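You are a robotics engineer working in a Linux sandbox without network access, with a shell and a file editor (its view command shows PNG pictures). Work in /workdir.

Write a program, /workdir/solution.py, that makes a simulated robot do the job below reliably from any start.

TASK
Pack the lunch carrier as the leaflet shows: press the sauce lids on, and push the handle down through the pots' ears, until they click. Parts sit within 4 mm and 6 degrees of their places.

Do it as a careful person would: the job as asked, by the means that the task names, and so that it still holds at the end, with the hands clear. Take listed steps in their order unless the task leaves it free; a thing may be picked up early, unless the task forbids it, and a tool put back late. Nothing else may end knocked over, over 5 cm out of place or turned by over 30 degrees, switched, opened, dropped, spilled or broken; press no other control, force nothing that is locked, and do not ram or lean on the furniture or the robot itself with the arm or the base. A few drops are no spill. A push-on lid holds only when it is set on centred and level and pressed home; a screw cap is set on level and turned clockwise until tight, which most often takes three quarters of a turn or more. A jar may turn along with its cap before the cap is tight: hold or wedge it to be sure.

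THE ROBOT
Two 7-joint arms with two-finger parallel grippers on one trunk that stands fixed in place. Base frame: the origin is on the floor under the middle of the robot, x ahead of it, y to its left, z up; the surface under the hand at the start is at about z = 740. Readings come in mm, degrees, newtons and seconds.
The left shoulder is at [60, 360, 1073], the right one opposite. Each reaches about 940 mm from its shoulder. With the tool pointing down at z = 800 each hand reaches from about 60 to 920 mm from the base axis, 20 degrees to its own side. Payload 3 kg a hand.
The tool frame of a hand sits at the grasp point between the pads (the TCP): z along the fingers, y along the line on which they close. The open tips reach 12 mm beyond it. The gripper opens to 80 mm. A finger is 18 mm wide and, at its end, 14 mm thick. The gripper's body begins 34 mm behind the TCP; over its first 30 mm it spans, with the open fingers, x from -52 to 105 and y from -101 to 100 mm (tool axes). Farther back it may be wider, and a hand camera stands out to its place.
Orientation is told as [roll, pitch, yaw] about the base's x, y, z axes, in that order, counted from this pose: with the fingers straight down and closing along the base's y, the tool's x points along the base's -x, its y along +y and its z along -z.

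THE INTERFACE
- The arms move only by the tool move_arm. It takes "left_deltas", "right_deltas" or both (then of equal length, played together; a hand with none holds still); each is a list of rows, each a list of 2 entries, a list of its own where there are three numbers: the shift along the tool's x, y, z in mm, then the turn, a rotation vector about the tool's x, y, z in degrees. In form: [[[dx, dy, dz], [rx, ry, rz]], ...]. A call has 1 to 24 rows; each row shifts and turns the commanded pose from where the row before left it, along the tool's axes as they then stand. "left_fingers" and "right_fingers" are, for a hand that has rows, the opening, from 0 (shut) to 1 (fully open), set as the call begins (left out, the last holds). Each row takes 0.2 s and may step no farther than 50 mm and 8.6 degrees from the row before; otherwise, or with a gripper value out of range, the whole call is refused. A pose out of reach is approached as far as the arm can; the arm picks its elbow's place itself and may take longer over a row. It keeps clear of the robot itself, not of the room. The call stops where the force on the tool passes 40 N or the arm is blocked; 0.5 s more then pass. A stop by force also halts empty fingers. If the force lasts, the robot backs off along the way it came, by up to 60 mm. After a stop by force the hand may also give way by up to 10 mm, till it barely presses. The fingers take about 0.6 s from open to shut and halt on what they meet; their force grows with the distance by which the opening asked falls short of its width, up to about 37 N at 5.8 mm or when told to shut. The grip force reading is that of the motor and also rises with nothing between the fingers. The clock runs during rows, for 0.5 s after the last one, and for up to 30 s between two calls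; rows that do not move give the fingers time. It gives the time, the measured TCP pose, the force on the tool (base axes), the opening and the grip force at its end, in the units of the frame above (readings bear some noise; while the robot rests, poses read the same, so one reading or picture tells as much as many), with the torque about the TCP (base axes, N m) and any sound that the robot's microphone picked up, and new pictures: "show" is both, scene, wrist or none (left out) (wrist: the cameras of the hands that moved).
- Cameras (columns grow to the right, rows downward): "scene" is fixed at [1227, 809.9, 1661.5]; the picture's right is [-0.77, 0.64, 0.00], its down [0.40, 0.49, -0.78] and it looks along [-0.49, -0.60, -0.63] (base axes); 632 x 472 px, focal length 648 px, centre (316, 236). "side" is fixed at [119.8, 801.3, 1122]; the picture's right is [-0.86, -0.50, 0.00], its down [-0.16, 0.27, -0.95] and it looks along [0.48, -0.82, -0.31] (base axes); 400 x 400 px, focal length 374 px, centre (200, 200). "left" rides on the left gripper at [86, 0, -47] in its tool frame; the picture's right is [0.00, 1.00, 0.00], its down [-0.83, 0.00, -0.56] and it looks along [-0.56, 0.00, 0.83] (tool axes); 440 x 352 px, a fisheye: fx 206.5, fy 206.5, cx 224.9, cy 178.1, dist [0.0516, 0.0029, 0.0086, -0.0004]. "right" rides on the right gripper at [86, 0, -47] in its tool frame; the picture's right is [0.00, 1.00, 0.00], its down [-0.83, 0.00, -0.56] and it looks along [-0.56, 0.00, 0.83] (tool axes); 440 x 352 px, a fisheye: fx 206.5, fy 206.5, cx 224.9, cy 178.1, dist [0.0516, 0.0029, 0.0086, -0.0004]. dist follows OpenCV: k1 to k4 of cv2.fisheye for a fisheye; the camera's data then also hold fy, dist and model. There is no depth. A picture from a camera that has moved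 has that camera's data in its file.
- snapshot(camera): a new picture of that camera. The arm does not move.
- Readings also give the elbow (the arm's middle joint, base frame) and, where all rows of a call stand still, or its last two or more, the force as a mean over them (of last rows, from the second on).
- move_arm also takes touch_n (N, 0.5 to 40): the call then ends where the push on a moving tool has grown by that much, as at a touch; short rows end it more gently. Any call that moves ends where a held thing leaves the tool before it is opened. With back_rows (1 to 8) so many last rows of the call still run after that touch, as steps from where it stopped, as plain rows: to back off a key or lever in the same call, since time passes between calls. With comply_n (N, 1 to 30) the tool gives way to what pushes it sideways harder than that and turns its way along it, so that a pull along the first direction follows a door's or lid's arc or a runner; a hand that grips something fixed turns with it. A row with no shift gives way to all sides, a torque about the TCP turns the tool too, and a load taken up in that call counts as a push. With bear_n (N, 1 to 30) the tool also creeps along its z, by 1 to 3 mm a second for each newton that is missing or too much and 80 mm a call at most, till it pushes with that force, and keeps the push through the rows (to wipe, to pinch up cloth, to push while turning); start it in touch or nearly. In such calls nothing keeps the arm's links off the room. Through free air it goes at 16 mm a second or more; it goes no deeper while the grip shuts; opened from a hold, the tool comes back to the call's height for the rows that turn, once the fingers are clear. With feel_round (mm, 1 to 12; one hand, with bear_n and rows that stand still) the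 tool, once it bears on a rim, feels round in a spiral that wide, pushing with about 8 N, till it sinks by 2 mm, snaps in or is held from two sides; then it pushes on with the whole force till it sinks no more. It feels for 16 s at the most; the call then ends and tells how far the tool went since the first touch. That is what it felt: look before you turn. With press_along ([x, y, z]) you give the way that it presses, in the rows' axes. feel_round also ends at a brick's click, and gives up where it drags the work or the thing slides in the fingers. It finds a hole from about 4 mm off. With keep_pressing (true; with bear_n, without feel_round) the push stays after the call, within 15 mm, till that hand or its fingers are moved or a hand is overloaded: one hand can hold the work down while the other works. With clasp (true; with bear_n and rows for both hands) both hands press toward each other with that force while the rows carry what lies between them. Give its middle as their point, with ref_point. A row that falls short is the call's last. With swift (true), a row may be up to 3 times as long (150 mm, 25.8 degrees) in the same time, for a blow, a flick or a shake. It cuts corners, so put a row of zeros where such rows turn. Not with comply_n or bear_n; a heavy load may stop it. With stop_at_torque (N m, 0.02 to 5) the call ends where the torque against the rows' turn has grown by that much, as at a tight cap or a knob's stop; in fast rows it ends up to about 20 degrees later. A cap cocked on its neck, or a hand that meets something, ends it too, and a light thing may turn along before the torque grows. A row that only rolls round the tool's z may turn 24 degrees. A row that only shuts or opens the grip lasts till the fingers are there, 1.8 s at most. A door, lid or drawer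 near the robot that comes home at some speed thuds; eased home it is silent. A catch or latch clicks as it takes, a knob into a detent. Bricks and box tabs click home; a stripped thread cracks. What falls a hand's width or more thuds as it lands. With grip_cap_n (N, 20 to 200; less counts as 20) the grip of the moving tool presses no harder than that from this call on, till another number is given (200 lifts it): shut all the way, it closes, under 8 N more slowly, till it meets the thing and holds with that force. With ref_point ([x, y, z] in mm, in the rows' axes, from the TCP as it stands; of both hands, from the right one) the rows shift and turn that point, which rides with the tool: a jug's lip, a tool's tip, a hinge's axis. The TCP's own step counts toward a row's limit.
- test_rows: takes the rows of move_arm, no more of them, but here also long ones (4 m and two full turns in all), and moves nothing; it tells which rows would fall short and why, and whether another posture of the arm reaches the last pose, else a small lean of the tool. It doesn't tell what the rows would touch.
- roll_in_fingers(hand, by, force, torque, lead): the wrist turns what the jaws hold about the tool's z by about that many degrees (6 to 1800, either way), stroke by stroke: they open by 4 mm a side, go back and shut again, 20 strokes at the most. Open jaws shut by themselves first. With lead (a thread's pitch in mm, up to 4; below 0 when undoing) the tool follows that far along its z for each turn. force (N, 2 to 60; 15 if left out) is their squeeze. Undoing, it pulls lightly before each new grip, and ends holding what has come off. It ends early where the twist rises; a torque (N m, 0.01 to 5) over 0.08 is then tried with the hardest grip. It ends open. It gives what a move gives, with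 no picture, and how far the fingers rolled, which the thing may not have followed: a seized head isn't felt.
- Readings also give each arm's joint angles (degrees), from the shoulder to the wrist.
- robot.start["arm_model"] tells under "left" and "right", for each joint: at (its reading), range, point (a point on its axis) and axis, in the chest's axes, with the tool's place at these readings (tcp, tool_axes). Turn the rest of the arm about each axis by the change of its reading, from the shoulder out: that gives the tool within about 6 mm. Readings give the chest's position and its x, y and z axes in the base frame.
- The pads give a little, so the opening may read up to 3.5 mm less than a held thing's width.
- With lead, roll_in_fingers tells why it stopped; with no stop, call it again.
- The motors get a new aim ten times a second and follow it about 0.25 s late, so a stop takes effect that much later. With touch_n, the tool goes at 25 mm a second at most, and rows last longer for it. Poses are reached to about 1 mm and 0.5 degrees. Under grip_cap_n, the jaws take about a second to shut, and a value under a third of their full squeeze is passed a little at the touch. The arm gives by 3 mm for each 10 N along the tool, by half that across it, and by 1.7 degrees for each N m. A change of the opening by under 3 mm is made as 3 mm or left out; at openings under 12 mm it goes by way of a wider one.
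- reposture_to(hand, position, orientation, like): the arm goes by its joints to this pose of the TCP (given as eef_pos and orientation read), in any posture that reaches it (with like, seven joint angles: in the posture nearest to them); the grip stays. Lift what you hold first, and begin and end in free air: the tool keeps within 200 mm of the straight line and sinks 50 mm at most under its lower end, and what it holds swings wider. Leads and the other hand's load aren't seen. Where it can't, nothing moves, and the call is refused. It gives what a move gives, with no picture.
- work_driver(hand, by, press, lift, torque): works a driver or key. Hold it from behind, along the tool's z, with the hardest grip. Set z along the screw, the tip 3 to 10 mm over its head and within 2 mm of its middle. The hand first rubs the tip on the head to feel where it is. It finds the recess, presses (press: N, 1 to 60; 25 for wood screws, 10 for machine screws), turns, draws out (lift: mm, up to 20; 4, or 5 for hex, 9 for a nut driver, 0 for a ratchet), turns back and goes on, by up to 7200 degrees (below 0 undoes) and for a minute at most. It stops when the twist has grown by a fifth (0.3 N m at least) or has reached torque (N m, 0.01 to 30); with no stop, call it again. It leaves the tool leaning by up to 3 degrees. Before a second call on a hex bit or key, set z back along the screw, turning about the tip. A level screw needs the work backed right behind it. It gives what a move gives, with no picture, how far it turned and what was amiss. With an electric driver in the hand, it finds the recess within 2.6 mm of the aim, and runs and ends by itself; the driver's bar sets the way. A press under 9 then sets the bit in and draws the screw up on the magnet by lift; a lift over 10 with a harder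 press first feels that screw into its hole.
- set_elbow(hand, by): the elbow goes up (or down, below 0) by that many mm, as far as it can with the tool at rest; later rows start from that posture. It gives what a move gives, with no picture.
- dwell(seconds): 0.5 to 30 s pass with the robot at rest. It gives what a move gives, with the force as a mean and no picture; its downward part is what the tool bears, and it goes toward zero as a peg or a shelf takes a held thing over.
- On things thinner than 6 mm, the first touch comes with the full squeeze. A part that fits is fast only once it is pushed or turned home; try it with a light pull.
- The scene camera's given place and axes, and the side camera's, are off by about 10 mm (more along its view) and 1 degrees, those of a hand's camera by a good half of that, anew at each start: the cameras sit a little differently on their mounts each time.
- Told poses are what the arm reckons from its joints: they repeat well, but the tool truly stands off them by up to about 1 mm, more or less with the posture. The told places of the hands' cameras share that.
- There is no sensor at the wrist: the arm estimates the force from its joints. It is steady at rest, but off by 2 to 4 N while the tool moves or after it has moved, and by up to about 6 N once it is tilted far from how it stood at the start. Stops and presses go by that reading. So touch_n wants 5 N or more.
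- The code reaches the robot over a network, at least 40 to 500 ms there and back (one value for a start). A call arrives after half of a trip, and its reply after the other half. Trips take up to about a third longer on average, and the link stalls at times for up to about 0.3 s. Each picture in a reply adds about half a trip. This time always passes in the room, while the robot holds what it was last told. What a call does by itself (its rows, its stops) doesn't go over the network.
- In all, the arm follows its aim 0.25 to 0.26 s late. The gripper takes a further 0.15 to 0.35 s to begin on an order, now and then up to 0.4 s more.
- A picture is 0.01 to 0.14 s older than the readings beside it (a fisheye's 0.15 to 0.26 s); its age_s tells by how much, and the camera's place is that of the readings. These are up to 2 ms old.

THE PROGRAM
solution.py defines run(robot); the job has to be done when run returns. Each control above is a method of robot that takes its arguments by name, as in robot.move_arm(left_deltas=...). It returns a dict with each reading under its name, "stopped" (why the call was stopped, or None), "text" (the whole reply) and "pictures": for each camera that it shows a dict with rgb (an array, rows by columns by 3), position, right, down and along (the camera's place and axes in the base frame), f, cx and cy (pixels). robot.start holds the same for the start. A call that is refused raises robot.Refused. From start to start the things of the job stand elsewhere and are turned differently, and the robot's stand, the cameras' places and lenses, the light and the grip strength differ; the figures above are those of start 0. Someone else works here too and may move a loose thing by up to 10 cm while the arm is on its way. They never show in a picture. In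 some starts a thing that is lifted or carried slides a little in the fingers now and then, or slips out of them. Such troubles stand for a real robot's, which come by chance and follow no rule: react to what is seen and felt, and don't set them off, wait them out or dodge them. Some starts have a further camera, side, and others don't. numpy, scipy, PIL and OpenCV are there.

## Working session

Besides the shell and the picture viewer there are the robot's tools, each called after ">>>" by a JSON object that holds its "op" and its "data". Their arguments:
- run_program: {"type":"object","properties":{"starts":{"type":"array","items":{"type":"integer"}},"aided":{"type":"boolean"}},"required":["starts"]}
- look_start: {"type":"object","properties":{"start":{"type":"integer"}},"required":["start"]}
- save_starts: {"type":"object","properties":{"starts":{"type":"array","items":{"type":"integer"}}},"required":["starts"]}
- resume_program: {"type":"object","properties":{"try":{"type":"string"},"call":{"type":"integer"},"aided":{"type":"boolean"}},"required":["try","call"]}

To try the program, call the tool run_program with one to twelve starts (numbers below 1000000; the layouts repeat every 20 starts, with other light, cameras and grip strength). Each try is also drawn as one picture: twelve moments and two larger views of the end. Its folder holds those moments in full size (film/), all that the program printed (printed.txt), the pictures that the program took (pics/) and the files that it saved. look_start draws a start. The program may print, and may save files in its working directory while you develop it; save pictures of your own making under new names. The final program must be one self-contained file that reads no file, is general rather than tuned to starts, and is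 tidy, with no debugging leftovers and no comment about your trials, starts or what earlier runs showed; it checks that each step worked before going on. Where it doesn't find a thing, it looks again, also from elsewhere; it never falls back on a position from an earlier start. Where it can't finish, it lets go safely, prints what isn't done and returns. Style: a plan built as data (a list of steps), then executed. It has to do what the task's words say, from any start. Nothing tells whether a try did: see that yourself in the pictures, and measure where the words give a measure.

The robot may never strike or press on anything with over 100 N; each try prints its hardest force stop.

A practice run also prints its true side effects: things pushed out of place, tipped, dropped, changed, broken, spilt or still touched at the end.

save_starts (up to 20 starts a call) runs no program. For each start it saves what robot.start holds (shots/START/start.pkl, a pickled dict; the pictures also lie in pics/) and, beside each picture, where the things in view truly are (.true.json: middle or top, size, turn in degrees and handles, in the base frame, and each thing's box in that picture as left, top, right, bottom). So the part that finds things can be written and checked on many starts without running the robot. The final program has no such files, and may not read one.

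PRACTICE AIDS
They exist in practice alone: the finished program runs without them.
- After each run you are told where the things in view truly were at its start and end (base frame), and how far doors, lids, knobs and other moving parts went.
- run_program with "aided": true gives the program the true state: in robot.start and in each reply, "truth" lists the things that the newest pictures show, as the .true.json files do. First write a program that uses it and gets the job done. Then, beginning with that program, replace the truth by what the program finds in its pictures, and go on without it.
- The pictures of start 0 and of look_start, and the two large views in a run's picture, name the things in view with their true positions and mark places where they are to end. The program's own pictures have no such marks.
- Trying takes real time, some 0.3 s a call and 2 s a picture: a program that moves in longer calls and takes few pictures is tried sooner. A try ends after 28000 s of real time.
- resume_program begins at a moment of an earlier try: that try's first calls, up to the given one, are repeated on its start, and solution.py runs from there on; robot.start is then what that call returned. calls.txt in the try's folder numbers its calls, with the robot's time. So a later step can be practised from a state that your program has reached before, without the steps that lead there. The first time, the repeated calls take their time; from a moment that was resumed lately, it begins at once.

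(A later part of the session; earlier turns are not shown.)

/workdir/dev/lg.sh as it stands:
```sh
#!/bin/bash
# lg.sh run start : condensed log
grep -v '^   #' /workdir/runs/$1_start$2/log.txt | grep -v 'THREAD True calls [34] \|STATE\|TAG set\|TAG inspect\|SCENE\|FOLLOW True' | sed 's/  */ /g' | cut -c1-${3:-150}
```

>>> {"op": "run_program", "data": {"starts": [301,302,303,304,306,308,310,311,313,314,315,319], "aided": true}}

```text
start 301: the program ran to its end; ended at 656 s after 332 calls; force stops 0; side effects: none; picture: runs/022_start301/film.png
truly, at the start (base frame, mm): blue carrier pot middle [640.0, -100.0, 773.0], turned -90.0 degrees; yellow carrier pot middle [683.0, 75.0, 773.0], turned -90.0 degrees; green carrier pot middle [469.0, 10.0, 773.0], turned 89.0 degrees; red carrier lid middle [751.0, 260.0, 763.0], turned 180.0 degrees; boiled potato middle [816.0, -444.0, 756.0], turned -4.0 degrees; corn cob slice middle [779.0, -367.0, 753.0], turned -13.0 degrees; boiled potato middle [718.0, -294.0, 764.0], turned -40.0 degrees; corn cob slice middle [550.0, -280.0, 761.0], turned 88.0 degrees; boiled potato middle [647.0, -225.0, 764.0], turned 10.0 degrees; corn cob slice middle [499.0, -195.0, 761.0], turned 28.0 degrees; boiled potato middle [646.0, -293.0, 764.0], turned 60.0 degrees; corn cob slice middle [491.0, -324.0, 761.0], turned 170.0 degrees; chilli sauce cup middle [526.0, 342.0, 759.0], turned -164.0 degrees; chilli sauce cup middle [560.0, 210.0, 762.0], turned -90.0 degrees; sauce cup lid middle [447.0, 331.0, 749.0], turned -49.0 degrees; sauce cup lid middle [629.0, 331.0, 752.0], turned 11.0 degrees
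truly, at the end (base frame, mm): blue carrier pot middle [641.0, -100.0, 773.0], turned -90.0 degrees; yellow carrier pot middle [641.0, -100.0, 818.0], turned -90.0 degrees; green carrier pot middle [642.0, -101.0, 863.0], turned 90.0 degrees; red carrier lid middle [643.0, -100.0, 898.0], turned 150.0 degrees; boiled potato middle [668.0, -129.0, 769.0], turned 11.0 degrees; corn cob slice middle [668.0, -128.0, 811.0], turned 31.0 degrees; boiled potato middle [615.0, -127.0, 769.0], turned -130.0 degrees; corn cob slice middle [669.0, -73.0, 811.0], turned 103.0 degrees; boiled potato middle [668.0, -73.0, 769.0], turned -35.0 degrees; corn cob slice middle [614.0, -73.0, 811.0], turned 119.0 degrees; boiled potato middle [612.0, -72.0, 769.0], turned 150.0 degrees; corn cob slice middle [615.0, -127.0, 811.0], turned 140.0 degrees; chilli sauce cup middle [643.0, -72.0, 857.0], turned 166.0 degrees; chilli sauce cup middle [642.0, -133.0, 857.0], turned -135.0 degrees; sauce cup lid middle [643.0, -72.0, 870.0], turned -78.0 degrees; sauce cup lid middle [642.0, -133.0, 870.0], turned 15.0 degrees
The lunch carrier is packed.

start 302: the program ran to its end; ended at 797 s after 339 calls; force stops 0; side effects: none; picture: runs/022_start302/film.png
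truly, at the start (base frame, mm): blue carrier pot middle [678.0, -46.0, 773.0], turned 178.0 degrees; yellow carrier pot middle [682.0, 124.0, 773.0], turned -90.0 degrees; green carrier pot middle [521.0, 124.0, 773.0], turned -90.0 degrees; red carrier lid middle [752.0, 321.0, 763.0], turned 107.0 degrees; boiled potato middle [536.0, -274.0, 764.0], turned 166.0 degrees; corn cob slice middle [647.0, -204.0, 761.0], turned 160.0 degrees; boiled potato middle [717.0, -244.0, 764.0], turned -40.0 degrees; corn cob slice middle [633.0, -279.0, 761.0], turned 178.0 degrees; boiled potato middle [528.0, -55.0, 764.0], turned -2.0 degrees; corn cob slice middle [481.0, -219.0, 761.0], turned 91.0 degrees; boiled potato middle [818.0, -301.0, 756.0], turned -87.0 degrees; corn cob slice middle [763.0, -373.0, 759.0], turned 21.0 degrees; chilli sauce cup middle [560.0, 334.0, 762.0], turned -90.0 degrees; chilli sauce cup middle [549.0, 268.0, 762.0], turned 86.0 degrees; sauce cup lid middle [456.0, 371.0, 751.0], turned 2.0 degrees; sauce cup lid middle [464.0, 243.0, 752.0], turned -178.0 degrees
truly, at the end (base frame, mm): blue carrier pot middle [679.0, -46.0, 773.0], turned 177.0 degrees; yellow carrier pot middle [680.0, -46.0, 818.0], turned 177.0 degrees; green carrier pot middle [680.0, -47.0, 863.0], turned 177.0 degrees; red carrier lid middle [681.0, -47.0, 898.0], turned 74.0 degrees; boiled potato middle [708.0, -20.0, 769.0], turned 118.0 degrees; corn cob slice middle [708.0, -22.0, 811.0], turned 158.0 degrees; boiled potato middle [653.0, -19.0, 769.0], turned 78.0 degrees; corn cob slice middle [654.0, -18.0, 811.0], turned -140.0 degrees; boiled potato middle [704.0, -74.0, 769.0], turned 11.0 degrees; corn cob slice middle [706.0, -75.0, 811.0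], turned 133.0 degrees; boiled potato middle [651.0, -72.0, 769.0], turned 46.0 degrees; corn cob slice middle [652.0, -70.0, 811.0], turned -89.0 degrees; chilli sauce cup middle [712.0, -51.0, 857.0], turned 177.0 degrees; chilli sauce cup middle [651.0, -47.0, 857.0], turned 128.0 degrees; sauce cup lid middle [712.0, -51.0, 870.0], turned 57.0 degrees; sauce cup lid middle [651.0, -47.0, 870.0], turned -91.0 degrees
The lunch carrier is packed.

start 303: the program ran to its end; ended at 640 s after 334 calls; force stops 0; side effects: none; picture: runs/022_start303/film.png
truly, at the start (base frame, mm): blue carrier pot middle [640.0, -100.0, 773.0], turned -90.0 degrees; yellow carrier pot middle [683.0, 75.0, 773.0], turned -90.0 degrees; green carrier pot middle [470.0, -44.0, 773.0], turned -69.0 degrees; red carrier lid middle [748.0, 314.0, 763.0], turned 178.0 degrees; boiled potato middle [718.0, -226.0, 764.0], turned -90.0 degrees; corn cob slice middle [560.0, -225.0, 761.0], turned -90.0 degrees; boiled potato middle [718.0, -294.0, 764.0], turned -40.0 degrees; corn cob slice middle [649.0, -302.0, 761.0], turned -10.0 degrees; boiled potato middle [647.0, -225.0, 764.0], turned 10.0 degrees; corn cob slice middle [488.0, -225.0, 761.0], turned -90.0 degrees; boiled potato middle [805.0, -379.0, 756.0], turned 154.0 degrees; corn cob slice middle [555.0, -312.0, 761.0], turned -28.0 degrees; chilli sauce cup middle [458.0, 343.0, 758.0], turned 43.0 degrees; chilli sauce cup middle [556.0, 272.0, 762.0], turned -28.0 degrees; sauce cup lid middle [521.0, 103.0, 752.0], turned 145.0 degrees; sauce cup lid middle [485.0, 210.0, 752.0], turned -90.0 degrees
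truly, at the end (base frame, mm): blue carrier pot middle [640.0, -100.0, 773.0], turned -90.0 degrees; yellow carrier pot middle [639.0, -100.0, 818.0], turned -90.0 degrees; green carrier pot middle [640.0, -101.0, 863.0], turned -90.0 degrees; red carrier lid middle [641.0, -101.0, 898.0], turned 133.0 degrees; boiled potato middle [613.0, -127.0, 769.0], turned 180.0 degrees; corn cob slice middle [612.0, -75.0, 811.0], turned 15.0 degrees; boiled potato middle [612.0, -73.0, 769.0], turned 50.0 degrees; corn cob slice middle [666.0, -128.0, 811.0], turned 20.0 degrees; boiled potato middle [668.0, -72.0, 769.0], turned -5.0 degrees; corn cob slice middle [667.0, -73.0, 811.0], turned -105.0 degrees; boiled potato middle [668.0, -127.0, 769.0], turned 108.0 degrees; corn cob slice middle [613.0, -128.0, 811.0], turned -73.0 degrees; chilli sauce cup middle [641.0, -71.0, 857.0], turned 43.0 degrees; chilli sauce cup middle [640.0, -131.0, 857.0], turned -74.0 degrees; sauce cup lid middle [641.0, -71.0, 870.0], turned 145.0 degrees; sauce cup lid middle [640.0, -131.0, 870.0], turned -105.0 degrees
The lunch carrier is packed.

start 304: the program ran to its end; ended at 620 s after 333 calls; force stops 0; side effects: none; picture: runs/022_start304/film.png
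truly, at the start (base frame, mm): blue carrier pot middle [640.0, -150.0, 773.0], turned -90.0 degrees; yellow carrier pot middle [683.0, 25.0, 773.0], turned -90.0 degrees; green carrier pot middle [486.0, -11.0, 773.0], turned 92.0 degrees; red carrier lid middle [699.0, 295.0, 762.0], turned 2.0 degrees; boiled potato middle [718.0, -276.0, 764.0], turned -90.0 degrees; corn cob slice middle [559.0, -323.0, 761.0], turned 151.0 degrees; boiled potato middle [779.0, -449.0, 756.0], turned 172.0 degrees; corn cob slice middle [472.0, -399.0, 761.0], turned -17.0 degrees; boiled potato middle [647.0, -275.0, 764.0], turned 10.0 degrees; corn cob slice middle [475.0, -253.0, 761.0], turned 77.0 degrees; boiled potato middle [706.0, -362.0, 764.0], turned -116.0 degrees; corn cob slice middle [640.0, -358.0, 761.0], turned -59.0 degrees; chilli sauce cup middle [560.0, 235.0, 762.0], turned -90.0 degrees; chilli sauce cup middle [560.0, 160.0, 762.0], turned -90.0 degrees; sauce cup lid middle [480.0, 275.0, 752.0], turned -134.0 degrees; sauce cup lid middle [485.0, 160.0, 752.0], turned -90.0 degrees
truly, at the end (base frame, mm): blue carrier pot middle [641.0, -149.0, 773.0], turned -90.0 degrees; yellow carrier pot middle [641.0, -149.0, 818.0], turned -90.0 degrees; green carrier pot middle [642.0, -149.0, 863.0], turned 90.0 degrees; red carrier lid middle [642.0, -148.0, 898.0], turned -73.0 degrees; boiled potato middle [613.0, -175.0, 769.0], turned -165.0 degrees; corn cob slice middle [668.0, -122.0, 811.0], turned 166.0 degrees; boiled potato middle [668.0, -177.0, 769.0], turned -53.0 degrees; corn cob slice middle [669.0, -177.0, 811.0], turned 119.0 degrees; boiled potato middle [668.0, -121.0, 769.0], turned -5.0 degrees; corn cob slice middle [614.0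, -121.0, 811.0], turned 167.0 degrees; boiled potato middle [613.0, -121.0, 769.0], turned -11.0 degrees; corn cob slice middle [615.0, -176.0, 811.0], turned -104.0 degrees; chilli sauce cup middle [642.0, -178.0, 857.0], turned 179.0 degrees; chilli sauce cup middle [643.0, -120.0, 857.0], turned -46.0 degrees; sauce cup lid middle [642.0, -178.0, 870.0], turned 180.0 degrees; sauce cup lid middle [643.0, -120.0, 870.0], turned -76.0 degrees
The lunch carrier is packed.

start 306: the program ran to its end; ended at 624 s after 335 calls; force stops 0; side effects: none; picture: runs/022_start306/film.png
truly, at the start (base frame, mm): blue carrier pot middle [640.0, -150.0, 773.0], turned -90.0 degrees; yellow carrier pot middle [683.0, 25.0, 773.0], turned -90.0 degrees; green carrier pot middle [522.0, 25.0, 773.0], turned -90.0 degrees; red carrier lid middle [745.0, 205.0, 763.0], turned -107.0 degrees; boiled potato middle [718.0, -276.0, 764.0], turned -90.0 degrees; corn cob slice middle [560.0, -275.0, 761.0], turned -90.0 degrees; boiled potato middle [627.0, -363.0, 764.0], turned 32.0 degrees; corn cob slice middle [705.0, -368.0, 761.0], turned -173.0 degrees; boiled potato middle [647.0, -275.0, 764.0], turned 10.0 degrees; corn cob slice middle [546.0, -369.0, 761.0], turned -136.0 degrees; boiled potato middle [459.0, -426.0, 764.0], turned -172.0 degrees; corn cob slice middle [509.0, -298.0, 761.0], turned 87.0 degrees; chilli sauce cup middle [560.0, 235.0, 762.0], turned -90.0 degrees; chilli sauce cup middle [618.0, 159.0, 762.0], turned 61.0 degrees; sauce cup lid middle [485.0, 235.0, 752.0], turned -90.0 degrees; sauce cup lid middle [485.0, 160.0, 752.0], turned -90.0 degrees
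truly, at the end (base frame, mm): blue carrier pot middle [641.0, -150.0, 773.0], turned -90.0 degrees; yellow carrier pot middle [640.0, -151.0, 818.0], turned -90.0 degrees; green carrier pot middle [641.0, -151.0, 863.0], turned -90.0 degrees; red carrier lid middle [642.0, -151.0, 898.0], turned -138.0 degrees; boiled potato middle [615.0, -176.0, 769.0], turned -180.0 degrees; corn cob slice middle [667.0, -124.0, 811.0], turned -90.0 degrees; boiled potato middle [670.0, -123.0, 769.0], turned 17.0 degrees; corn cob slice middle [667.0, -178.0, 811.0], turned -143.0 degrees; boiled potato middle [669.0, -177.0, 769.0], turned -125.0 degrees; corn cob slice middle [614.0, -178.0, 811.0], turned -165.0 degrees; boiled potato middle [614.0, -124.0, 769.0], turned -52.0 degrees; corn cob slice middle [612.0, -124.0, 811.0], turned 148.0 degrees; chilli sauce cup middle [642.0, -181.0, 857.0], turned -180.0 degrees; chilli sauce cup middle [641.0, -122.0, 857.0], turned 106.0 degrees; sauce cup lid middle [642.0, -181.0, 870.0], turned -73.0 degrees; sauce cup lid middle [641.0, -122.0, 870.0], turned -76.0 degrees
The lunch carrier is packed.

start 308: the program ran to its end; ended at 785 s after 402 calls; force stops 0; side effects: none; picture: runs/022_start308/film.png
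truly, at the start (base frame, mm): blue carrier pot middle [642.0, -269.0, 773.0], turned -90.0 degrees; yellow carrier pot middle [684.0, -93.0, 773.0], turned -90.0 degrees; green carrier pot middle [523.0, -95.0, 773.0], turned -90.0 degrees; red carrier lid middle [733.0, 157.0, 763.0], turned -47.0 degrees; boiled potato middle [785.0, -578.0, 756.0], turned 69.0 degrees; corn cob slice middle [563.0, -394.0, 761.0], turned -90.0 degrees; boiled potato middle [698.0, -479.0, 764.0], turned 116.0 degrees; corn cob slice middle [727.0, -392.0, 761.0], turned 64.0 degrees; boiled potato middle [531.0, -239.0, 764.0], turned 81.0 degrees; corn cob slice middle [491.0, -395.0, 761.0], turned -90.0 degrees; boiled potato middle [631.0, -465.0, 764.0], turned 39.0 degrees; corn cob slice middle [473.0, -504.0, 761.0], turned 179.0 degrees; chilli sauce cup middle [559.0, 116.0, 762.0], turned -90.0 degrees; chilli sauce cup middle [560.0, 41.0, 762.0], turned -90.0 degrees; sauce cup lid middle [477.0, 179.0, 749.0], turned 42.0 degrees; sauce cup lid middle [484.0, 86.0, 752.0], turned 132.0 degrees
truly, at the end (base frame, mm): blue carrier pot middle [643.0, -269.0, 773.0], turned -89.0 degrees; yellow carrier pot middle [644.0, -269.0, 818.0], turned -90.0 degrees; green carrier pot middle [645.0, -271.0, 863.0], turned -89.0 degrees; red carrier lid middle [645.0, -270.0, 898.0], turned -107.0 degrees; boiled potato middle [615.0, -243.0, 769.0], turned -171.0 degrees; corn cob slice middle [672.0, -241.0, 811.0], turned -89.0 degrees; boiled potato middle [615.0, -294.0, 769.0], turned 72.0 degrees; corn cob slice middle [670.0, -296.0, 811.0], turned 64.0 degrees; boiled potato middle [670.0, -239.0, 769.0], turned 102.0 degrees; corn cob slice middle [616.0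, -242.0, 811.0], turned 15.0 degrees; boiled potato middle [672.0, -297.0, 769.0], turned -6.0 degrees; corn cob slice middle [618.0, -297.0, 811.0], turned -136.0 degrees; chilli sauce cup middle [646.0, -300.0, 857.0], turned -163.0 degrees; chilli sauce cup middle [644.0, -241.0, 857.0], turned -59.0 degrees; sauce cup lid middle [646.0, -300.0, 870.0], turned 45.0 degrees; sauce cup lid middle [644.0, -241.0, 870.0], turned 132.0 degrees
a potato into each quarter of the blue pot: the fingers missed the potato
a corn slice into each quarter of the yellow pot: no hand can get at a corn slice
The lunch carrier is packed.

start 310: the program ran to its end; ended at 790 s after 404 calls; force stops 0; side effects: none; picture: runs/022_start310/film.png
truly, at the start (base frame, mm): blue carrier pot middle [640.0, -200.0, 773.0], turned -90.0 degrees; yellow carrier pot middle [683.0, -25.0, 773.0], turned -90.0 degrees; green carrier pot middle [522.0, -25.0, 773.0], turned -90.0 degrees; red carrier lid middle [679.0, 193.0, 763.0], turned 164.0 degrees; boiled potato middle [747.0, -293.0, 764.0], turned 57.0 degrees; corn cob slice middle [602.0, -405.0, 761.0], turned 101.0 degrees; boiled potato middle [669.0, -358.0, 764.0], turned -1.0 degrees; corn cob slice middle [755.0, -525.0, 761.0], turned -168.0 degrees; boiled potato middle [583.0, -323.0, 764.0], turned -37.0 degrees; corn cob slice middle [469.0, -458.0, 761.0], turned -6.0 degrees; boiled potato middle [485.0, -298.0, 764.0], turned 9.0 degrees; corn cob slice middle [488.0, -366.0, 761.0], turned -21.0 degrees; chilli sauce cup middle [560.0, 185.0, 762.0], turned -90.0 degrees; chilli sauce cup middle [560.0, 110.0, 762.0], turned -90.0 degrees; sauce cup lid middle [478.0, 234.0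, 751.0], turned 72.0 degrees; sauce cup lid middle [468.0, 148.0, 752.0], turned -66.0 degrees
truly, at the end (base frame, mm): blue carrier pot middle [642.0, -203.0, 773.0], turned -90.0 degrees; yellow carrier pot middle [643.0, -203.0, 818.0], turned -90.0 degrees; green carrier pot middle [644.0, -204.0, 863.0], turned -89.0 degrees; red carrier lid middle [644.0, -204.0, 898.0], turned 104.0 degrees; boiled potato middle [670.0, -176.0, 769.0], turned -25.0 degrees; corn cob slice middle [670.0, -175.0, 811.0], turned 89.0 degrees; boiled potato middle [615.0, -229.0, 769.0], turned -45.0 degrees; corn cob slice middle [671.0, -229.0, 811.0], turned -138.0 degrees; boiled potato middle [670.0, -228.0, 769.0], turned -141.0 degrees; corn cob slice middle [616.0, -231.0, 811.0], turned 40.0 degrees; boiled potato middle [616.0, -174.0, 770.0], turned 1.0 degrees; corn cob slice middle [615.0, -176.0, 811.0], turned 85.0 degrees; chilli sauce cup middle [645.0, -236.0, 857.0], turned -156.0 degrees; chilli sauce cup middle [645.0, -173.0, 857.0], turned -60.0 degrees; sauce cup lid middle [645.0, -236.0, 872.0], turned 74.0 degrees; sauce cup lid middle [645.0, -173.0, 870.0], turned -80.0 degrees
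a potato into each quarter of the blue pot: the right hand did not arrive: stopped in row 14 (right hand): the held thing left the tool; the commanded pose is now the measured one
a sauce cup into each ring of the green pot: the right hand did not arrive: stopped in row 12 (right hand): the held thing left the tool; the commanded pose is now the measured one
The lunch carrier is packed.

start 311: the program ran to its end; ended at 768 s after 360 calls; force stops 0; side effects: none; picture: runs/022_start311/film.png
truly, at the start (base frame, mm): blue carrier pot middle [640.0, -200.0, 773.0], turned -90.0 degrees; yellow carrier pot middle [683.0, -25.0, 773.0], turned -90.0 degrees; green carrier pot middle [522.0, -25.0, 773.0], turned -90.0 degrees; red carrier lid middle [754.0, 202.0, 763.0], turned -117.0 degrees; boiled potato middle [818.0, -463.0, 756.0], turned -31.0 degrees; corn cob slice middle [576.0, -355.0, 761.0], turned -82.0 degrees; boiled potato middle [582.0, -419.0, 764.0], turned -62.0 degrees; corn cob slice middle [470.0, -511.0, 761.0], turned -129.0 degrees; boiled potato middle [647.0, -325.0, 764.0], turned 10.0 degrees; corn cob slice middle [488.0, -325.0, 761.0], turned -90.0 degrees; boiled potato middle [646.0, -393.0, 764.0], turned 60.0 degrees; corn cob slice middle [461.0, -433.0, 761.0], turned 103.0 degrees; chilli sauce cup middle [560.0, 185.0, 762.0], turned -90.0 degrees; chilli sauce cup middle [560.0, 110.0, 762.0], turned -90.0 degrees; sauce cup lid middle [485.0, 185.0, 752.0], turned -90.0 degrees; sauce cup lid middle [485.0, 110.0, 752.0], turned -90.0 degrees
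truly, at the end (base frame, mm): blue carrier pot middle [641.0, -200.0, 773.0], turned -90.0 degrees; yellow carrier pot middle [642.0, -200.0, 818.0], turned -90.0 degrees; green carrier pot middle [643.0, -201.0, 863.0], turned -90.0 degrees; red carrier lid middle [643.0, -200.0, 898.0], turned -176.0 degrees; boiled potato middle [668.0, -228.0, 769.0], turned -91.0 degrees; corn cob slice middle [614.0, -174.0, 811.0], turned 8.0 degrees; boiled potato middle [614.0, -173.0, 769.0], turned 13.0 degrees; corn cob slice middle [669.0, -227.0, 811.0], turned -39.0 degrees; boiled potato middle [615.0, -226.0, 769.0], turned 100.0 degrees; corn cob slice middle [670.0, -173.0, 811.0], turned -75.0 degrees; boiled potato middle [668.0, -172.0, 769.0], turned 45.0 degrees; corn cob slice middle [616.0, -227.0, 811.0], turned 149.0 degrees; chilli sauce cup middle [643.0, -230.0, 857.0], turned -180.0 degrees; chilli sauce cup middle [644.0, -171.0, 857.0], turned -45.0 degrees; sauce cup lid middle [643.0, -230.0, 870.0], turned -89.0 degrees; sauce cup lid middle [644.0, -171.0, 870.0], turned -75.0 degrees
The lunch carrier is packed.

start 313: the program ran to its end; ended at 784 s after 383 calls; force stops 0; side effects: none; picture: runs/022_start313/film.png
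truly, at the start (base frame, mm): blue carrier pot middle [640.0, -150.0, 773.0], turned -90.0 degrees; yellow carrier pot middle [683.0, 25.0, 773.0], turned -90.0 degrees; green carrier pot middle [522.0, 25.0, 773.0], turned -90.0 degrees; red carrier lid middle [773.0, 209.0, 762.0], turned -29.0 degrees; boiled potato middle [828.0, -447.0, 758.0], turned -169.0 degrees; corn cob slice middle [470.0, -429.0, 761.0], turned -4.0 degrees; boiled potato middle [736.0, -310.0, 764.0], turned -128.0 degrees; corn cob slice middle [558.0, -320.0, 761.0], turned -123.0 degrees; boiled potato middle [647.0, -275.0, 764.0], turned 10.0 degrees; corn cob slice middle [496.0, -245.0, 761.0], turned 53.0 degrees; boiled potato middle [646.0, -343.0, 764.0], turned 60.0 degrees; corn cob slice middle [474.0, -340.0, 761.0], turned -143.0 degrees; chilli sauce cup middle [564.0, 289.0, 759.0], turned -22.0 degrees; chilli sauce cup middle [560.0, 160.0, 762.0], turned -90.0 degrees; sauce cup lid middle [468.0, 277.0, 752.0], turned 80.0 degrees; sauce cup lid middle [478.0, 176.0, 752.0], turned 140.0 degrees
truly, at the end (base frame, mm): blue carrier pot middle [641.0, -150.0, 773.0], turned -90.0 degrees; yellow carrier pot middle [642.0, -150.0, 818.0], turned -90.0 degrees; green carrier pot middle [643.0, -151.0, 863.0], turned -91.0 degrees; red carrier lid middle [643.0, -151.0, 898.0], turned -28.0 degrees; boiled potato middle [666.0, -176.0, 771.0], turned 115.0 degrees; corn cob slice middle [670.0, -178.0, 811.0], turned 101.0 degrees; boiled potato middle [614.0, -177.0, 769.0], turned 157.0 degrees; corn cob slice middle [669.0, -123.0, 811.0], turned -122.0 degrees; boiled potato middle [670.0, -123.0, 769.0], turned -35.0 degrees; corn cob slice middle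 [615.0, -123.0, 811.0], turned 157.0 degrees; boiled potato middle [612.0, -122.0, 769.0], turned 150.0 degrees; corn cob slice middle [616.0, -177.0, 811.0], turned -158.0 degrees; chilli sauce cup middle [643.0, -180.0, 857.0], turned -99.0 degrees; chilli sauce cup middle [643.0, -122.0, 857.0], turned -46.0 degrees; sauce cup lid middle [643.0, -122.0, 870.0], turned 19.0 degrees; sauce cup lid middle [643.0, -180.0, 870.0], turned 141.0 degrees
a sauce cup into each ring of the green pot: the sauce cup can't be made out from near
the red lid onto the green pot: the left hand did not arrive: stopped in row 6 (left hand): the held thing left the tool; the commanded pose is now the measured one
The lunch carrier is packed.

start 314: the program ran to its end; ended at 770 s after 365 calls; force stops 0; side effects: none; picture: runs/022_start314/film.png
truly, at the start (base frame, mm): blue carrier pot middle [585.0, -46.0, 773.0], turned -178.0 degrees; yellow carrier pot middle [683.0, 125.0, 773.0], turned -90.0 degrees; green carrier pot middle [522.0, 125.0, 773.0], turned -90.0 degrees; red carrier lid middle [762.0, 328.0, 763.0], turned 102.0 degrees; boiled potato middle [718.0, -176.0, 764.0], turned -90.0 degrees; corn cob slice middle [461.0, -332.0, 761.0], turned 29.0 degrees; boiled potato middle [753.0, -291.0, 764.0], turned 50.0 degrees; corn cob slice middle [584.0, -239.0, 761.0], turned 169.0 degrees; boiled potato middle [647.0, -175.0, 764.0], turned 10.0 degrees; corn cob slice middle [488.0, -175.0, 761.0], turned -90.0 degrees; boiled potato middle [646.0, -243.0, 764.0], turned 60.0 degrees; corn cob slice middle [508.0, -262.0, 761.0], turned -176.0 degrees; chilli sauce cup middle [635.0, 351.0, 762.0], turned 81.0 degrees;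 chilli sauce cup middle [560.0, 260.0, 762.0], turned -90.0 degrees; sauce cup lid middle [447.0, 376.0, 750.0], turned -133.0 degrees; sauce cup lid middle [466.0, 253.0, 752.0], turned 96.0 degrees
truly, at the end (base frame, mm): blue carrier pot middle [586.0, -46.0, 773.0], turned -178.0 degrees; yellow carrier pot middle [585.0, -47.0, 818.0], turned -178.0 degrees; green carrier pot middle [584.0, -47.0, 863.0], turned -178.0 degrees; red carrier lid middle [585.0, -47.0, 898.0], turned 89.0 degrees; boiled potato middle [557.0, -20.0, 769.0], turned 47.0 degrees; corn cob slice middle [611.0, -19.0, 811.0], turned 46.0 degrees; boiled potato middle [560.0, -73.0, 769.0], turned -39.0 degrees; corn cob slice middle [557.0, -21.0, 811.0], turned -98.0 degrees; boiled potato middle [614.0, -71.0, 769.0], turned 27.0 degrees; corn cob slice middle [612.0, -74.0, 811.0], turned -13.0 degrees; boiled potato middle [611.0, -16.0, 769.0], turned 77.0 degrees; corn cob slice middle [559.0, -75.0, 811.0], turned 156.0 degrees; chilli sauce cup middle [614.0, -47.0, 857.0], turned 8.0 degrees; chilli sauce cup middle [555.0, -48.0, 857.0], turned 2.0 degrees; sauce cup lid middle [614.0, -47.0, 870.0], turned -90.0 degrees; sauce cup lid middle [555.0, -48.0, 870.0], turned 173.0 degrees
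The lunch carrier is packed.

start 315: the program ran to its end; ended at 656 s after 337 calls; force stops 0; side effects: none; picture: runs/022_start315/film.png
truly, at the start (base frame, mm): blue carrier pot middle [640.0, -50.0, 773.0], turned -90.0 degrees; yellow carrier pot middle [683.0, 125.0, 773.0], turned -90.0 degrees; green carrier pot middle [522.0, 125.0, 773.0], turned -90.0 degrees; red carrier lid middle [748.0, 370.0, 763.0], turned -25.0 degrees; boiled potato middle [718.0, -176.0, 764.0], turned -90.0 degrees; corn cob slice middle [554.0, -279.0, 761.0], turned -92.0 degrees; boiled potato middle [718.0, -244.0, 764.0], turned -40.0 degrees; corn cob slice middle [771.0, -336.0, 757.0], turned -61.0 degrees; boiled potato middle [620.0, -170.0, 764.0], turned -59.0 degrees; corn cob slice middle [488.0, -175.0, 761.0], turned -90.0 degrees; boiled potato middle [646.0, -243.0, 764.0], turned 60.0 degrees; corn cob slice middle [488.0, -243.0, 761.0], turned -90.0 degrees; chilli sauce cup middle [566.0, 393.0, 758.0], turned -6.0 degrees; chilli sauce cup middle [555.0, 301.0, 762.0], turned -161.0 degrees; sauce cup lid middle [495.0, 396.0, 749.0], turned -169.0 degrees; sauce cup lid middle [440.0, 262.0, 752.0], turned -125.0 degrees
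truly, at the end (base frame, mm): blue carrier pot middle [640.0, -50.0, 773.0], turned -90.0 degrees; yellow carrier pot middle [639.0, -50.0, 818.0], turned -90.0 degrees; green carrier pot middle [640.0, -50.0, 863.0], turned -90.0 degrees; red carrier lid middle [640.0, -50.0, 898.0], turned -56.0 degrees; boiled potato middle [613.0, -77.0, 769.0], turned 180.0 degrees; corn cob slice middle [613.0, -78.0, 811.0], turned -136.0 degrees; boiled potato middle [667.0, -77.0, 769.0], turned -25.0 degrees; corn cob slice middle [667.0, -78.0, 811.0], turned -105.0 degrees; boiled potato middle [669.0, -23.0, 769.0], turned -74.0 degrees; corn cob slice middle [613.0, -23.0, 811.0], turned -15.0 degrees; boiled potato middle [612.0, -23.0, 769.0], turned 150.0 degrees; corn cob slice middle [666.0, -23.0, 811.0], turned -75.0 degrees; chilli sauce cup middle [639.0, -82.0, 857.0], turned -110.0 degrees; chilli sauce cup middle [640.0, -22.0, 857.0], turned -176.0 degrees; sauce cup lid middle [640.0, -22.0, 870.0], turned -171.0 degrees; sauce cup lid middle [639.0, -82.0, 870.0], turned 142.0 degrees
The lunch carrier is packed.

start 319: the program ran to its end; ended at 649 s after 346 calls; force stops 0; side effects: none; picture: runs/022_start319/film.png
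truly, at the start (base frame, mm): blue carrier pot middle [640.0, -250.0, 773.0], turned -90.0 degrees; yellow carrier pot middle [683.0, -75.0, 773.0], turned -90.0 degrees; green carrier pot middle [522.0, -75.0, 773.0], turned -90.0 degrees; red carrier lid middle [696.0, 196.0, 762.0], turned 49.0 degrees; boiled potato middle [720.0, -472.0, 764.0], turned 163.0 degrees; corn cob slice middle [560.0, -375.0, 761.0], turned -90.0 degrees; boiled potato middle [851.0, -534.0, 756.0], turned 130.0 degrees; corn cob slice middle [560.0, -443.0, 761.0], turned -90.0 degrees; boiled potato middle [647.0, -375.0, 764.0], turned 10.0 degrees; corn cob slice middle [480.0, -390.0, 761.0], turned 34.0 degrees; boiled potato middle [715.0, -391.0, 764.0], turned -56.0 degrees; corn cob slice middle [620.0, -439.0, 761.0], turned 6.0 degrees; chilli sauce cup middle [557.0, 162.0, 762.0], turned -113.0 degrees; chilli sauce cup middle [682.0, 44.0, 762.0], turned 101.0 degrees; sauce cup lid middle [477.0, 147.0, 752.0], turned -134.0 degrees; sauce cup lid middle [430.0, 50.0, 750.0], turned -152.0 degrees
truly, at the end (base frame, mm): blue carrier pot middle [641.0, -249.0, 773.0], turned -90.0 degrees; yellow carrier pot middle [641.0, -249.0, 818.0], turned -90.0 degrees; green carrier pot middle [643.0, -248.0, 863.0], turned -91.0 degrees; red carrier lid middle [644.0, -248.0, 898.0], turned -42.0 degrees; boiled potato middle [614.0, -222.0, 769.0], turned -93.0 degrees; corn cob slice middle [613.0, -223.0, 811.0], turned -14.0 degrees; boiled potato middle [671.0, -276.0, 769.0], turned 55.0 degrees; corn cob slice middle [615.0, -276.0, 811.0], turned -60.0 degrees; boiled potato middle [670.0, -222.0, 769.0], turned 10.0 degrees; corn cob slice middle [669.0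, -221.0, 811.0], turned 49.0 degrees; boiled potato middle [614.0, -276.0, 769.0], turned -131.0 degrees; corn cob slice middle [669.0, -276.0, 811.0], turned 65.0 degrees; chilli sauce cup middle [643.0, -277.0, 857.0], turned 171.0 degrees; chilli sauce cup middle [643.0, -219.0, 857.0], turned 146.0 degrees; sauce cup lid middle [643.0, -219.0, 870.0], turned -165.0 degrees; sauce cup lid middle [643.0, -277.0, 870.0], turned 118.0 degrees
The lunch carrier is packed.
```

```bash
cd /workdir/dev; ls /workdir/runs/022_start310 | head -20; ./lg.sh 022 310 170
```

```text
calls.txt
film
film.png
log.txt
pics
printed.txt
replies.pkl
solution.py
state_115.pkl
state_132.pkl
state_149.pkl
state_167.pkl
state_184.pkl
state_201.pkl
state_218.pkl
state_235.pkl
state_252.pkl
state_277.pkl
state_296.pkl
state_318.pkl
TAG begin
TAG take right cost 29 potato[ 484.7 -296.8 747.5]y-0.0t0.0 pick [ 487.2 -292.5 772. ]rpy[ 0. 7. 60.] put [ 664.3 -222.3 777. ]rpy[ 0. 7. 135.]
TOOK True potato[ 483.8 -297.1 748.1]y60.0t0.0 | true-est [ 0.2 0.1 24.5] tilt 1
PRINT a potato into each quarter of the blue pot: the right hand did not arrive: stopped in row 14 (right hand): the held thing left the tool; the commanded pose is now t
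TAG survey potato
CHECK potato err [-4.6 -0.9 0.8]y-0.0t0.1 agree 0.73 shift [-0.1 0. ] | true-est [-0.6 -0.8 1.1] tilt 104
TAG nudge right cost 103 potato[ 612.6 -167.2 753.5]y0.3t0.0 pick [ 616.1 -170.8 784.5]rpy[ -0. -7. 135.] put [ 617.1 -175.4 783.7]rpy[ 0. -7. 135.]
NUDGED
CHECK potato err [-0.7 1.2 -0. ]y-0.0t0.0 agree 0.63 shift [-0.5 -0. ] | true-est [0.4 0.3 1.9] tilt 104
TAG take right cost 30 potato[ 583.1 -322.1 747.9]y-0.0t0.0 pick [ 580.6 -326.4 772.4]rpy[-0. -7. 60.] put [ 662.8 -222.4 777. ]rpy[ -0. -7. -45.]
TOOK True potato[ 582.3 -322.1 748.3]y60.0t0.0 | true-est [ 0.7 -0.9 25.3] tilt 1
HOLD potato slide 0.0 agree 0.67 used False | true-est [-0.7 -0.4 0.8] tilt 1
LOWER short 0.4 end [ 667.1 -225.6 752.5]y-45.0t0.1 is [ 667.7 -225.7 762.8]y-45.1t0.3
CHECK potato err [-2.1 0.7 0. ]y-0.0t0.0 agree 0.90 shift [-0.5 -0.5] | true-est [ 0.3 -1.4 0.1] tilt 0
TAG take right cost 37 potato[ 667.2 -357.1 748.1]y-0.0t0.0 pick [ 667.2 -352.1 772.6]rpy[-0. 7. 90.] put [ 616.5 -222.9 777.1]rpy[ 0. 7. 45.]
TOOK True potato[ 667.5 -357.5 747.9]y90.0t0.0 | true-est [ 0.5 -1.5 25.7] tilt 1
HOLD potato slide 0.0 agree 0.91 used False | true-est [ 0.9 -0.2 1.1] tilt 1
LOWER short 0.2 end [ 612.7 -225.8 752.6]y44.8t0.1 is [ 612.5 -226.1 762.8]y44.9t0.0
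CHECK potato err [-0.8 -0.4 0. ]y0.0t0.0 agree 0.80 shift [-0.5 -0.8] | true-est [ 0.8 -1.4 0. ] tilt 0
TAG take right cost 50 potato[ 746.3 -292.9 748. ]y-0.0t0.0 pick [ 748.8 -297.2 772.5]rpy[ -0. -7. 120.] put [ 663.3 -176.2 777.1]rpy[ 0. -7. 45.]
TOOK True potato[ 747. -293.3 748.2]y120.0t0.0 | true-est [ 1. 0.3 24.4] tilt 0
HOLD potato slide 0.0 agree 0.94 used False | true-est [ 1.4 -0.7 -0.5] tilt 0
LOWER short 0.2 end [ 666.5 -172.5 752.6]y44.8t0.1 is [ 666.3 -172.9 762.7]y44.9t0.1
CHECK potato err [0.4 0. 0. ]y0.0t0.0 agree 0.95 shift [-0.6 -0.8] | true-est [ 1. -0.2 0. ] tilt 0
TAG take right cost 3 yellow pot[684.3 -24. 747.9]y90.0t0.1 pick [631.2 -59.6 790.1]rpy[ 0. -0. 124.] put [ 587.1 -235.4 835.1]rpy[ 0. -0. 124.]
TOOK True yellow pot[682.4 -25. 747.9]y90.1t0.1 | true-est [-0.4 -1. 24.1] tilt 0 yaw -0.1
HOLD yellow pot slide 0.0 agree 0.39 used False | true-est [ 0.2 -0.7 -0.4] tilt 0 yaw -0.1
LOWER short 0.1 end [ 640.4 -200. 793.1]y90.2t0.1 is [ 640.4 -199.3 793.4]y90.2t0.5
CHECK yellow pot err [-0.4 -0.4 -0. ]y-0.0t0.0 agree 0.93 shift [-0.5 -0.7] | true-est [ 0.8 -0.4 -0.1] tilt 0 yaw -0.2
TAG take right cost 29 corn slice[ 487.2 -364.7 748. ]y-0.0t0.0 pick [ 482.9 -367.2 775. ]rpy[-0. -7. 30.] put [ 616.6 -176.2 824.7]rpy[ 0. -7. 135.]
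TOOK True corn slice[ 487.3 -365.5 748.1]y30.0t0.0 | true-est [-0.3 -0.5 24.9] tilt 0
HOLD corn slice slide 0.0 agree 0.53 used False | true-est [ 0.1 -0.5 0.4] tilt 0
LOWER short -0.1 end [ 612.8 -172.8 797.7]y135.2t0.1 is [ 611.9 -172.8 805.1]y135.3t0.3
CHECK corn slice err [ 0.3 1.4 -0. ]y-0.0t0.0 agree 0.84 shift [-0.3 -0.8] | true-est [ 0.2 -0.2 0.3] tilt 0
TAG take right cost 32 corn slice[ 601.2 -404.7 748. ]y0.0t0.0 pick [ 598.7 -409. 775. ]rpy[ 0. -7. 60.] put [ 663.7 -176.4 824.6]rpy[ 0. -7. 45.]
TOOK True corn slice[ 601.2 -405.1 747.9]y60.0t0.0 | true-est [-0.2 0.1 26.1] tilt 0
HOLD corn slice slide 0.0 agree 0.71 used False | true-est [ 0.3 0. -1.4] tilt 1
LOWER short 0.2 end [ 667. -172.4 797.6]y45.3t0.1 is [ 667.4 -172.1 805.3]y45.5t0.3
CHECK corn slice err [ 0.6 -0.1 0. ]y-0.0t0.0 agree 0.88 shift [-0.2 -1. ] | true-est [0.2 0. 0.4] tilt 0
TAG take right cost 35 corn slice[ 469. -457.7 748. ]y0.0t0.0 pick [ 474. -457.7 775. ]rpy[0. 7. 0.] put [ 617.7 -223.6 824.6]rpy[ 0. 7. 46.]
TOOK True corn slice[ 468.9 -457.5 748. ]y0.0t0.0 | true-est [ 0.1 -0.5 25. ] tilt 0
HOLD corn slice slide 0.0 agree 0.68 used False | true-est [-0.1 -0.3 0.5] tilt 0
LOWER short 0.3 end [ 613.7 -226.8 797.6]y45.5t0.1 is [ 613.7 -227.2 805.4]y45.8t0.1
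CHECK corn slice err [-0.3 0.2 0. ]y-0.0t0.0 agree 0.91 shift [-0.2 -1. ] | true-est [ 0.3 -0.9 0.4] tilt 0
TAG take right cost 41 corn slice[ 754.9 -523.8 748. ]y0.0t0.0 pick [ 753.6 -519. 775. ]rpy[ -0. 7. 105.] put [ 664.3 -222.8 824.5]rpy[ 0. 7. 136.]
TOOK True corn slice[ 755. -524.8 748.1]y105.0t0.0 | true-est [ 0. -0.2 24.9] tilt 0
HOLD corn slice slide 0.0 agree 0.62 used False | true-est [ 0.3 -0.4 -0.8] tilt 0
LOWER short -0.1 end [ 667.6 -226.7 797.5]y135.5t0.1 is [ 667.9 -226.6 804.9]y135.6t0.3
CHECK corn slice err [ 0.3 -0.2 0. ]y-0.0t0.0 agree 0.88 shift [-0.1 -1. ] | true-est [ 0.5 -0.4 0.5] tilt 0
TAG take right cost 2 green pot[523.7 -23.9 748. ]y90.0t0.0 pick [460.9 -36.5 790. ]rpy[ -0. -0. 101.] put [ 578. -213.2 880.2]rpy[ 0. -0. 101.]
TOOK True green pot[521.9 -24.9 747.8]y89.2t0.0 | true-est [ 0.1 -1.1 24.2] tilt 0 yaw -0.2
HOLD green pot slide 0.0 agree 0.46 used False | true-est [-0.2 -1.8 -0.2] tilt 0 yaw 0.1
LOWER short 0.1 end [ 641.5 -200.6 838.1]y90.2t0.1 is [ 641.1 -200.6 838.2]y90.4t0.2
CHECK green pot err [ 0.5 -0.1 -0. ]y-0.0t0.0 agree 0.91 shift [-0.2 -0.9] | true-est [ 0.7 -1. -0.1] tilt 0 yaw -0.2
TAG take right cost 15 sauce cup[559.5 110.5 748. ]y-0.0t0.0 pick [557.2 106.6 778. ]rpy[-0. -5. 60.] put [ 641.3 -175.5 872.6]rpy[ 0. -5. 90.]
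TOOK True sauce cup[559.4 110.4 747.6]y60.0t0.0 | true-est [ 0.6 0.6 26.4] tilt 0
HOLD sauce cup slide 0.0 agree 0.66 used False | true-est [ 0.4 -0.1 0.3] tilt 0
LOWER short 0.0 end [ 641.2 -171.1 842.6]y90.2t0.1 is [ 641.3 -171.1 842.7]y90.1t0.2
CHECK sauce cup err [ 0.2 -0.3 0. ]y-0.0t0.0 agree 0.77 shift [-0.3 -0.9] | true-est [ 0.6 -1.2 0.4] tilt 0
TAG take right cost 17 sauce cup[559.6 185.1 748. ]y-0.0t0.0 pick [555.1 185.1 778. ]rpy[ 0. 10. -180.] put [ 641.9 -226.5 872.5]rpy[ 0. 10. 91.]
TOOK True sauce cup[559.5 184.8 747.9]y-180.0t0.1 | true-est [ 0.5 0.2 25.1] tilt 0
PRINT a sauce cup into each ring of the green pot: the right hand did not arrive: stopped in row 12 (right hand): the held thing left the tool; the commanded pose is now 
TAG survey sauce cup
TAG take right cost 21 sauce cup[576.8 163.3 748.1]y-0.0t0.0 pick [572.5 164.4 778.1]rpy[ 0. 10. 165.] put [ 642.4 -226.7 872.5]rpy[ 0. 10. 90.]
TOOK True sauce cup[573.9 163.5 747.8]y165.0t0.1 | true-est [ 1.1 -0.5 25.2] tilt 0
HOLD sauce cup slide 0.0 agree 0.87 used False | true-est [ 0.1 -0.7 0.6] tilt 0
LOWER short 0.1 end [ 641.7 -230.8 842.5]y90.2t0.1 is [ 641.7 -231.5 842.6]y90.4t0.1
CHECK sauce cup err [-1.1 0.2 0. ]y-0.0t0.0 agree 0.78 shift [-0.2 -0.8] | true-est [ 0.5 -0.2 0.5] tilt 0
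TAG take right cost 30 sauce lid[468.6 147.8 747.5]y-0.0t0.0 pick [468.6 147.8 760.3]rpy[ -0. -0. 105.] put [ 641.5 -170.6 880.4]rpy[ 0. -0. 90.]
TOOK True sauce lid[467.9 147.5 747.7]y105.0t0.1 | true-est [ 1.1 0.5 25.8] tilt 0
HOLD sauce lid slide 0.0 agree 0.88 used False | true-est [0.4 0.1 0.5] tilt 0
LOWER short -0.4 end [ 641.5 -171.3 867.6]y90.5t0.1 is [ 642. -171.5 869.8]y90.2t0.5
CHECK sauce lid err [ 1.1 -0.7 0. ]y-0.0t0.0 agree 0.73 shift [-0.2 -1.2] | true-est [ 0.1 -0.5 -0.1] tilt 0
TAG press
PRESS True z 886.8
TAG take right cost 45 sauce lid[478.3 231.7 746.3]y-0.4t15.7 pick [478.6 235.1 758.6]rpy[ 1. 16. 90.] put [ 642.3 -232.3 880.3]rpy[ 0. -0. 91.]
TOOK True sauce lid[477.7 233.1 744.8]y89.9t15.9 | true-est [ 1.4 -0.3 25.9] tilt 15
HOLD sauce lid slide 0.0 agree 0.82 used False | true-est [ 0.2 -1.1 2.2] tilt 0
LOWER short -0.3 end [ 643.1 -232.4 867.5]y91.5t0.1 is [ 643.7 -232.1 869.7]y91.3t0.1
CHECK sauce lid err [-0.2 -2.2 0. ]y-0.0t0.0 agree 0.85 shift [-0.7 -1.1] | true-est [ 1.2 -0.7 2. ] tilt 6
TAG press
PRESS False z 891.0
TAG press
PRESS True z 888.2
TAG take left cost 6 red lid[678.6 192.9 747.5]y-0.0t0.1 pick [678.7 192.9 773.5]rpy[ -0. -0. -60.] put [517. -4. 774.]rpy[ 0. 0. -90.]
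TOOK True red lid[680.3 193.5 746.8]y-60.0t0.2 | true-est [-0.3 0.6 26.7] tilt 0
TAG aside [517. -4. 748.]y-90.0t0.0
LOWER short -0.8 end [517. -4. 748.]y-90.0t0.0 is [517.1 -4.2 747.2]y-90.1t0.2
TAG take right cost 7 red lid[517.1 -4.2 748. ]y-90.0t0.0 pick [517.1 -4.2 774. ]rpy[ 0. 0. 90.] put [ 641.3 -200.6 909.1]rpy[ 0. -0. 60.]
TOOK True red lid[518. -4.6 746.6]y90.0t0.3 | true-est [ 0. -0.4 25.9] tilt 0
HOLD red lid slide 0.0 agree 0.59 used False | true-est [0.8 0. 1.6] tilt 1
LOWER short -1.5 end [ 642.4 -200.4 883.1]y60.0t0.1 is [ 642. -200.9 881.5]y60.0t0.2
CHECK red lid err [-0.2 -0.4 0. ]y-0.0t0.0 agree 0.87 shift [-0.7 -1.3] | true-est [-0.1 -0.5 -0.6] tilt 0
TAG take right cost 28 handle[ 679.9 -535.1 756. ]y89.9t90.0 pick [ 657.9 -462.6 764.5]rpy[-0. 35. -0.] put [ 634. -128.2 922.6]rpy[ 0. -55. -0.]
TOOK True handle[ 679.6 -535.1 756. ]y89.9t90.0
HOLD handle slide 0.0 agree 0.85 used False
LOWER short -2.8 end [ 642. -200.7 944.5]y90.0t0.1 is [ 643.1 -201. 941.9]y89.8t0.1
TAG press
PRESS False z 946.7
TAG press
PRESS True z 947.1
PRINT The lunch carrier is packed.
cpu 27.9
```

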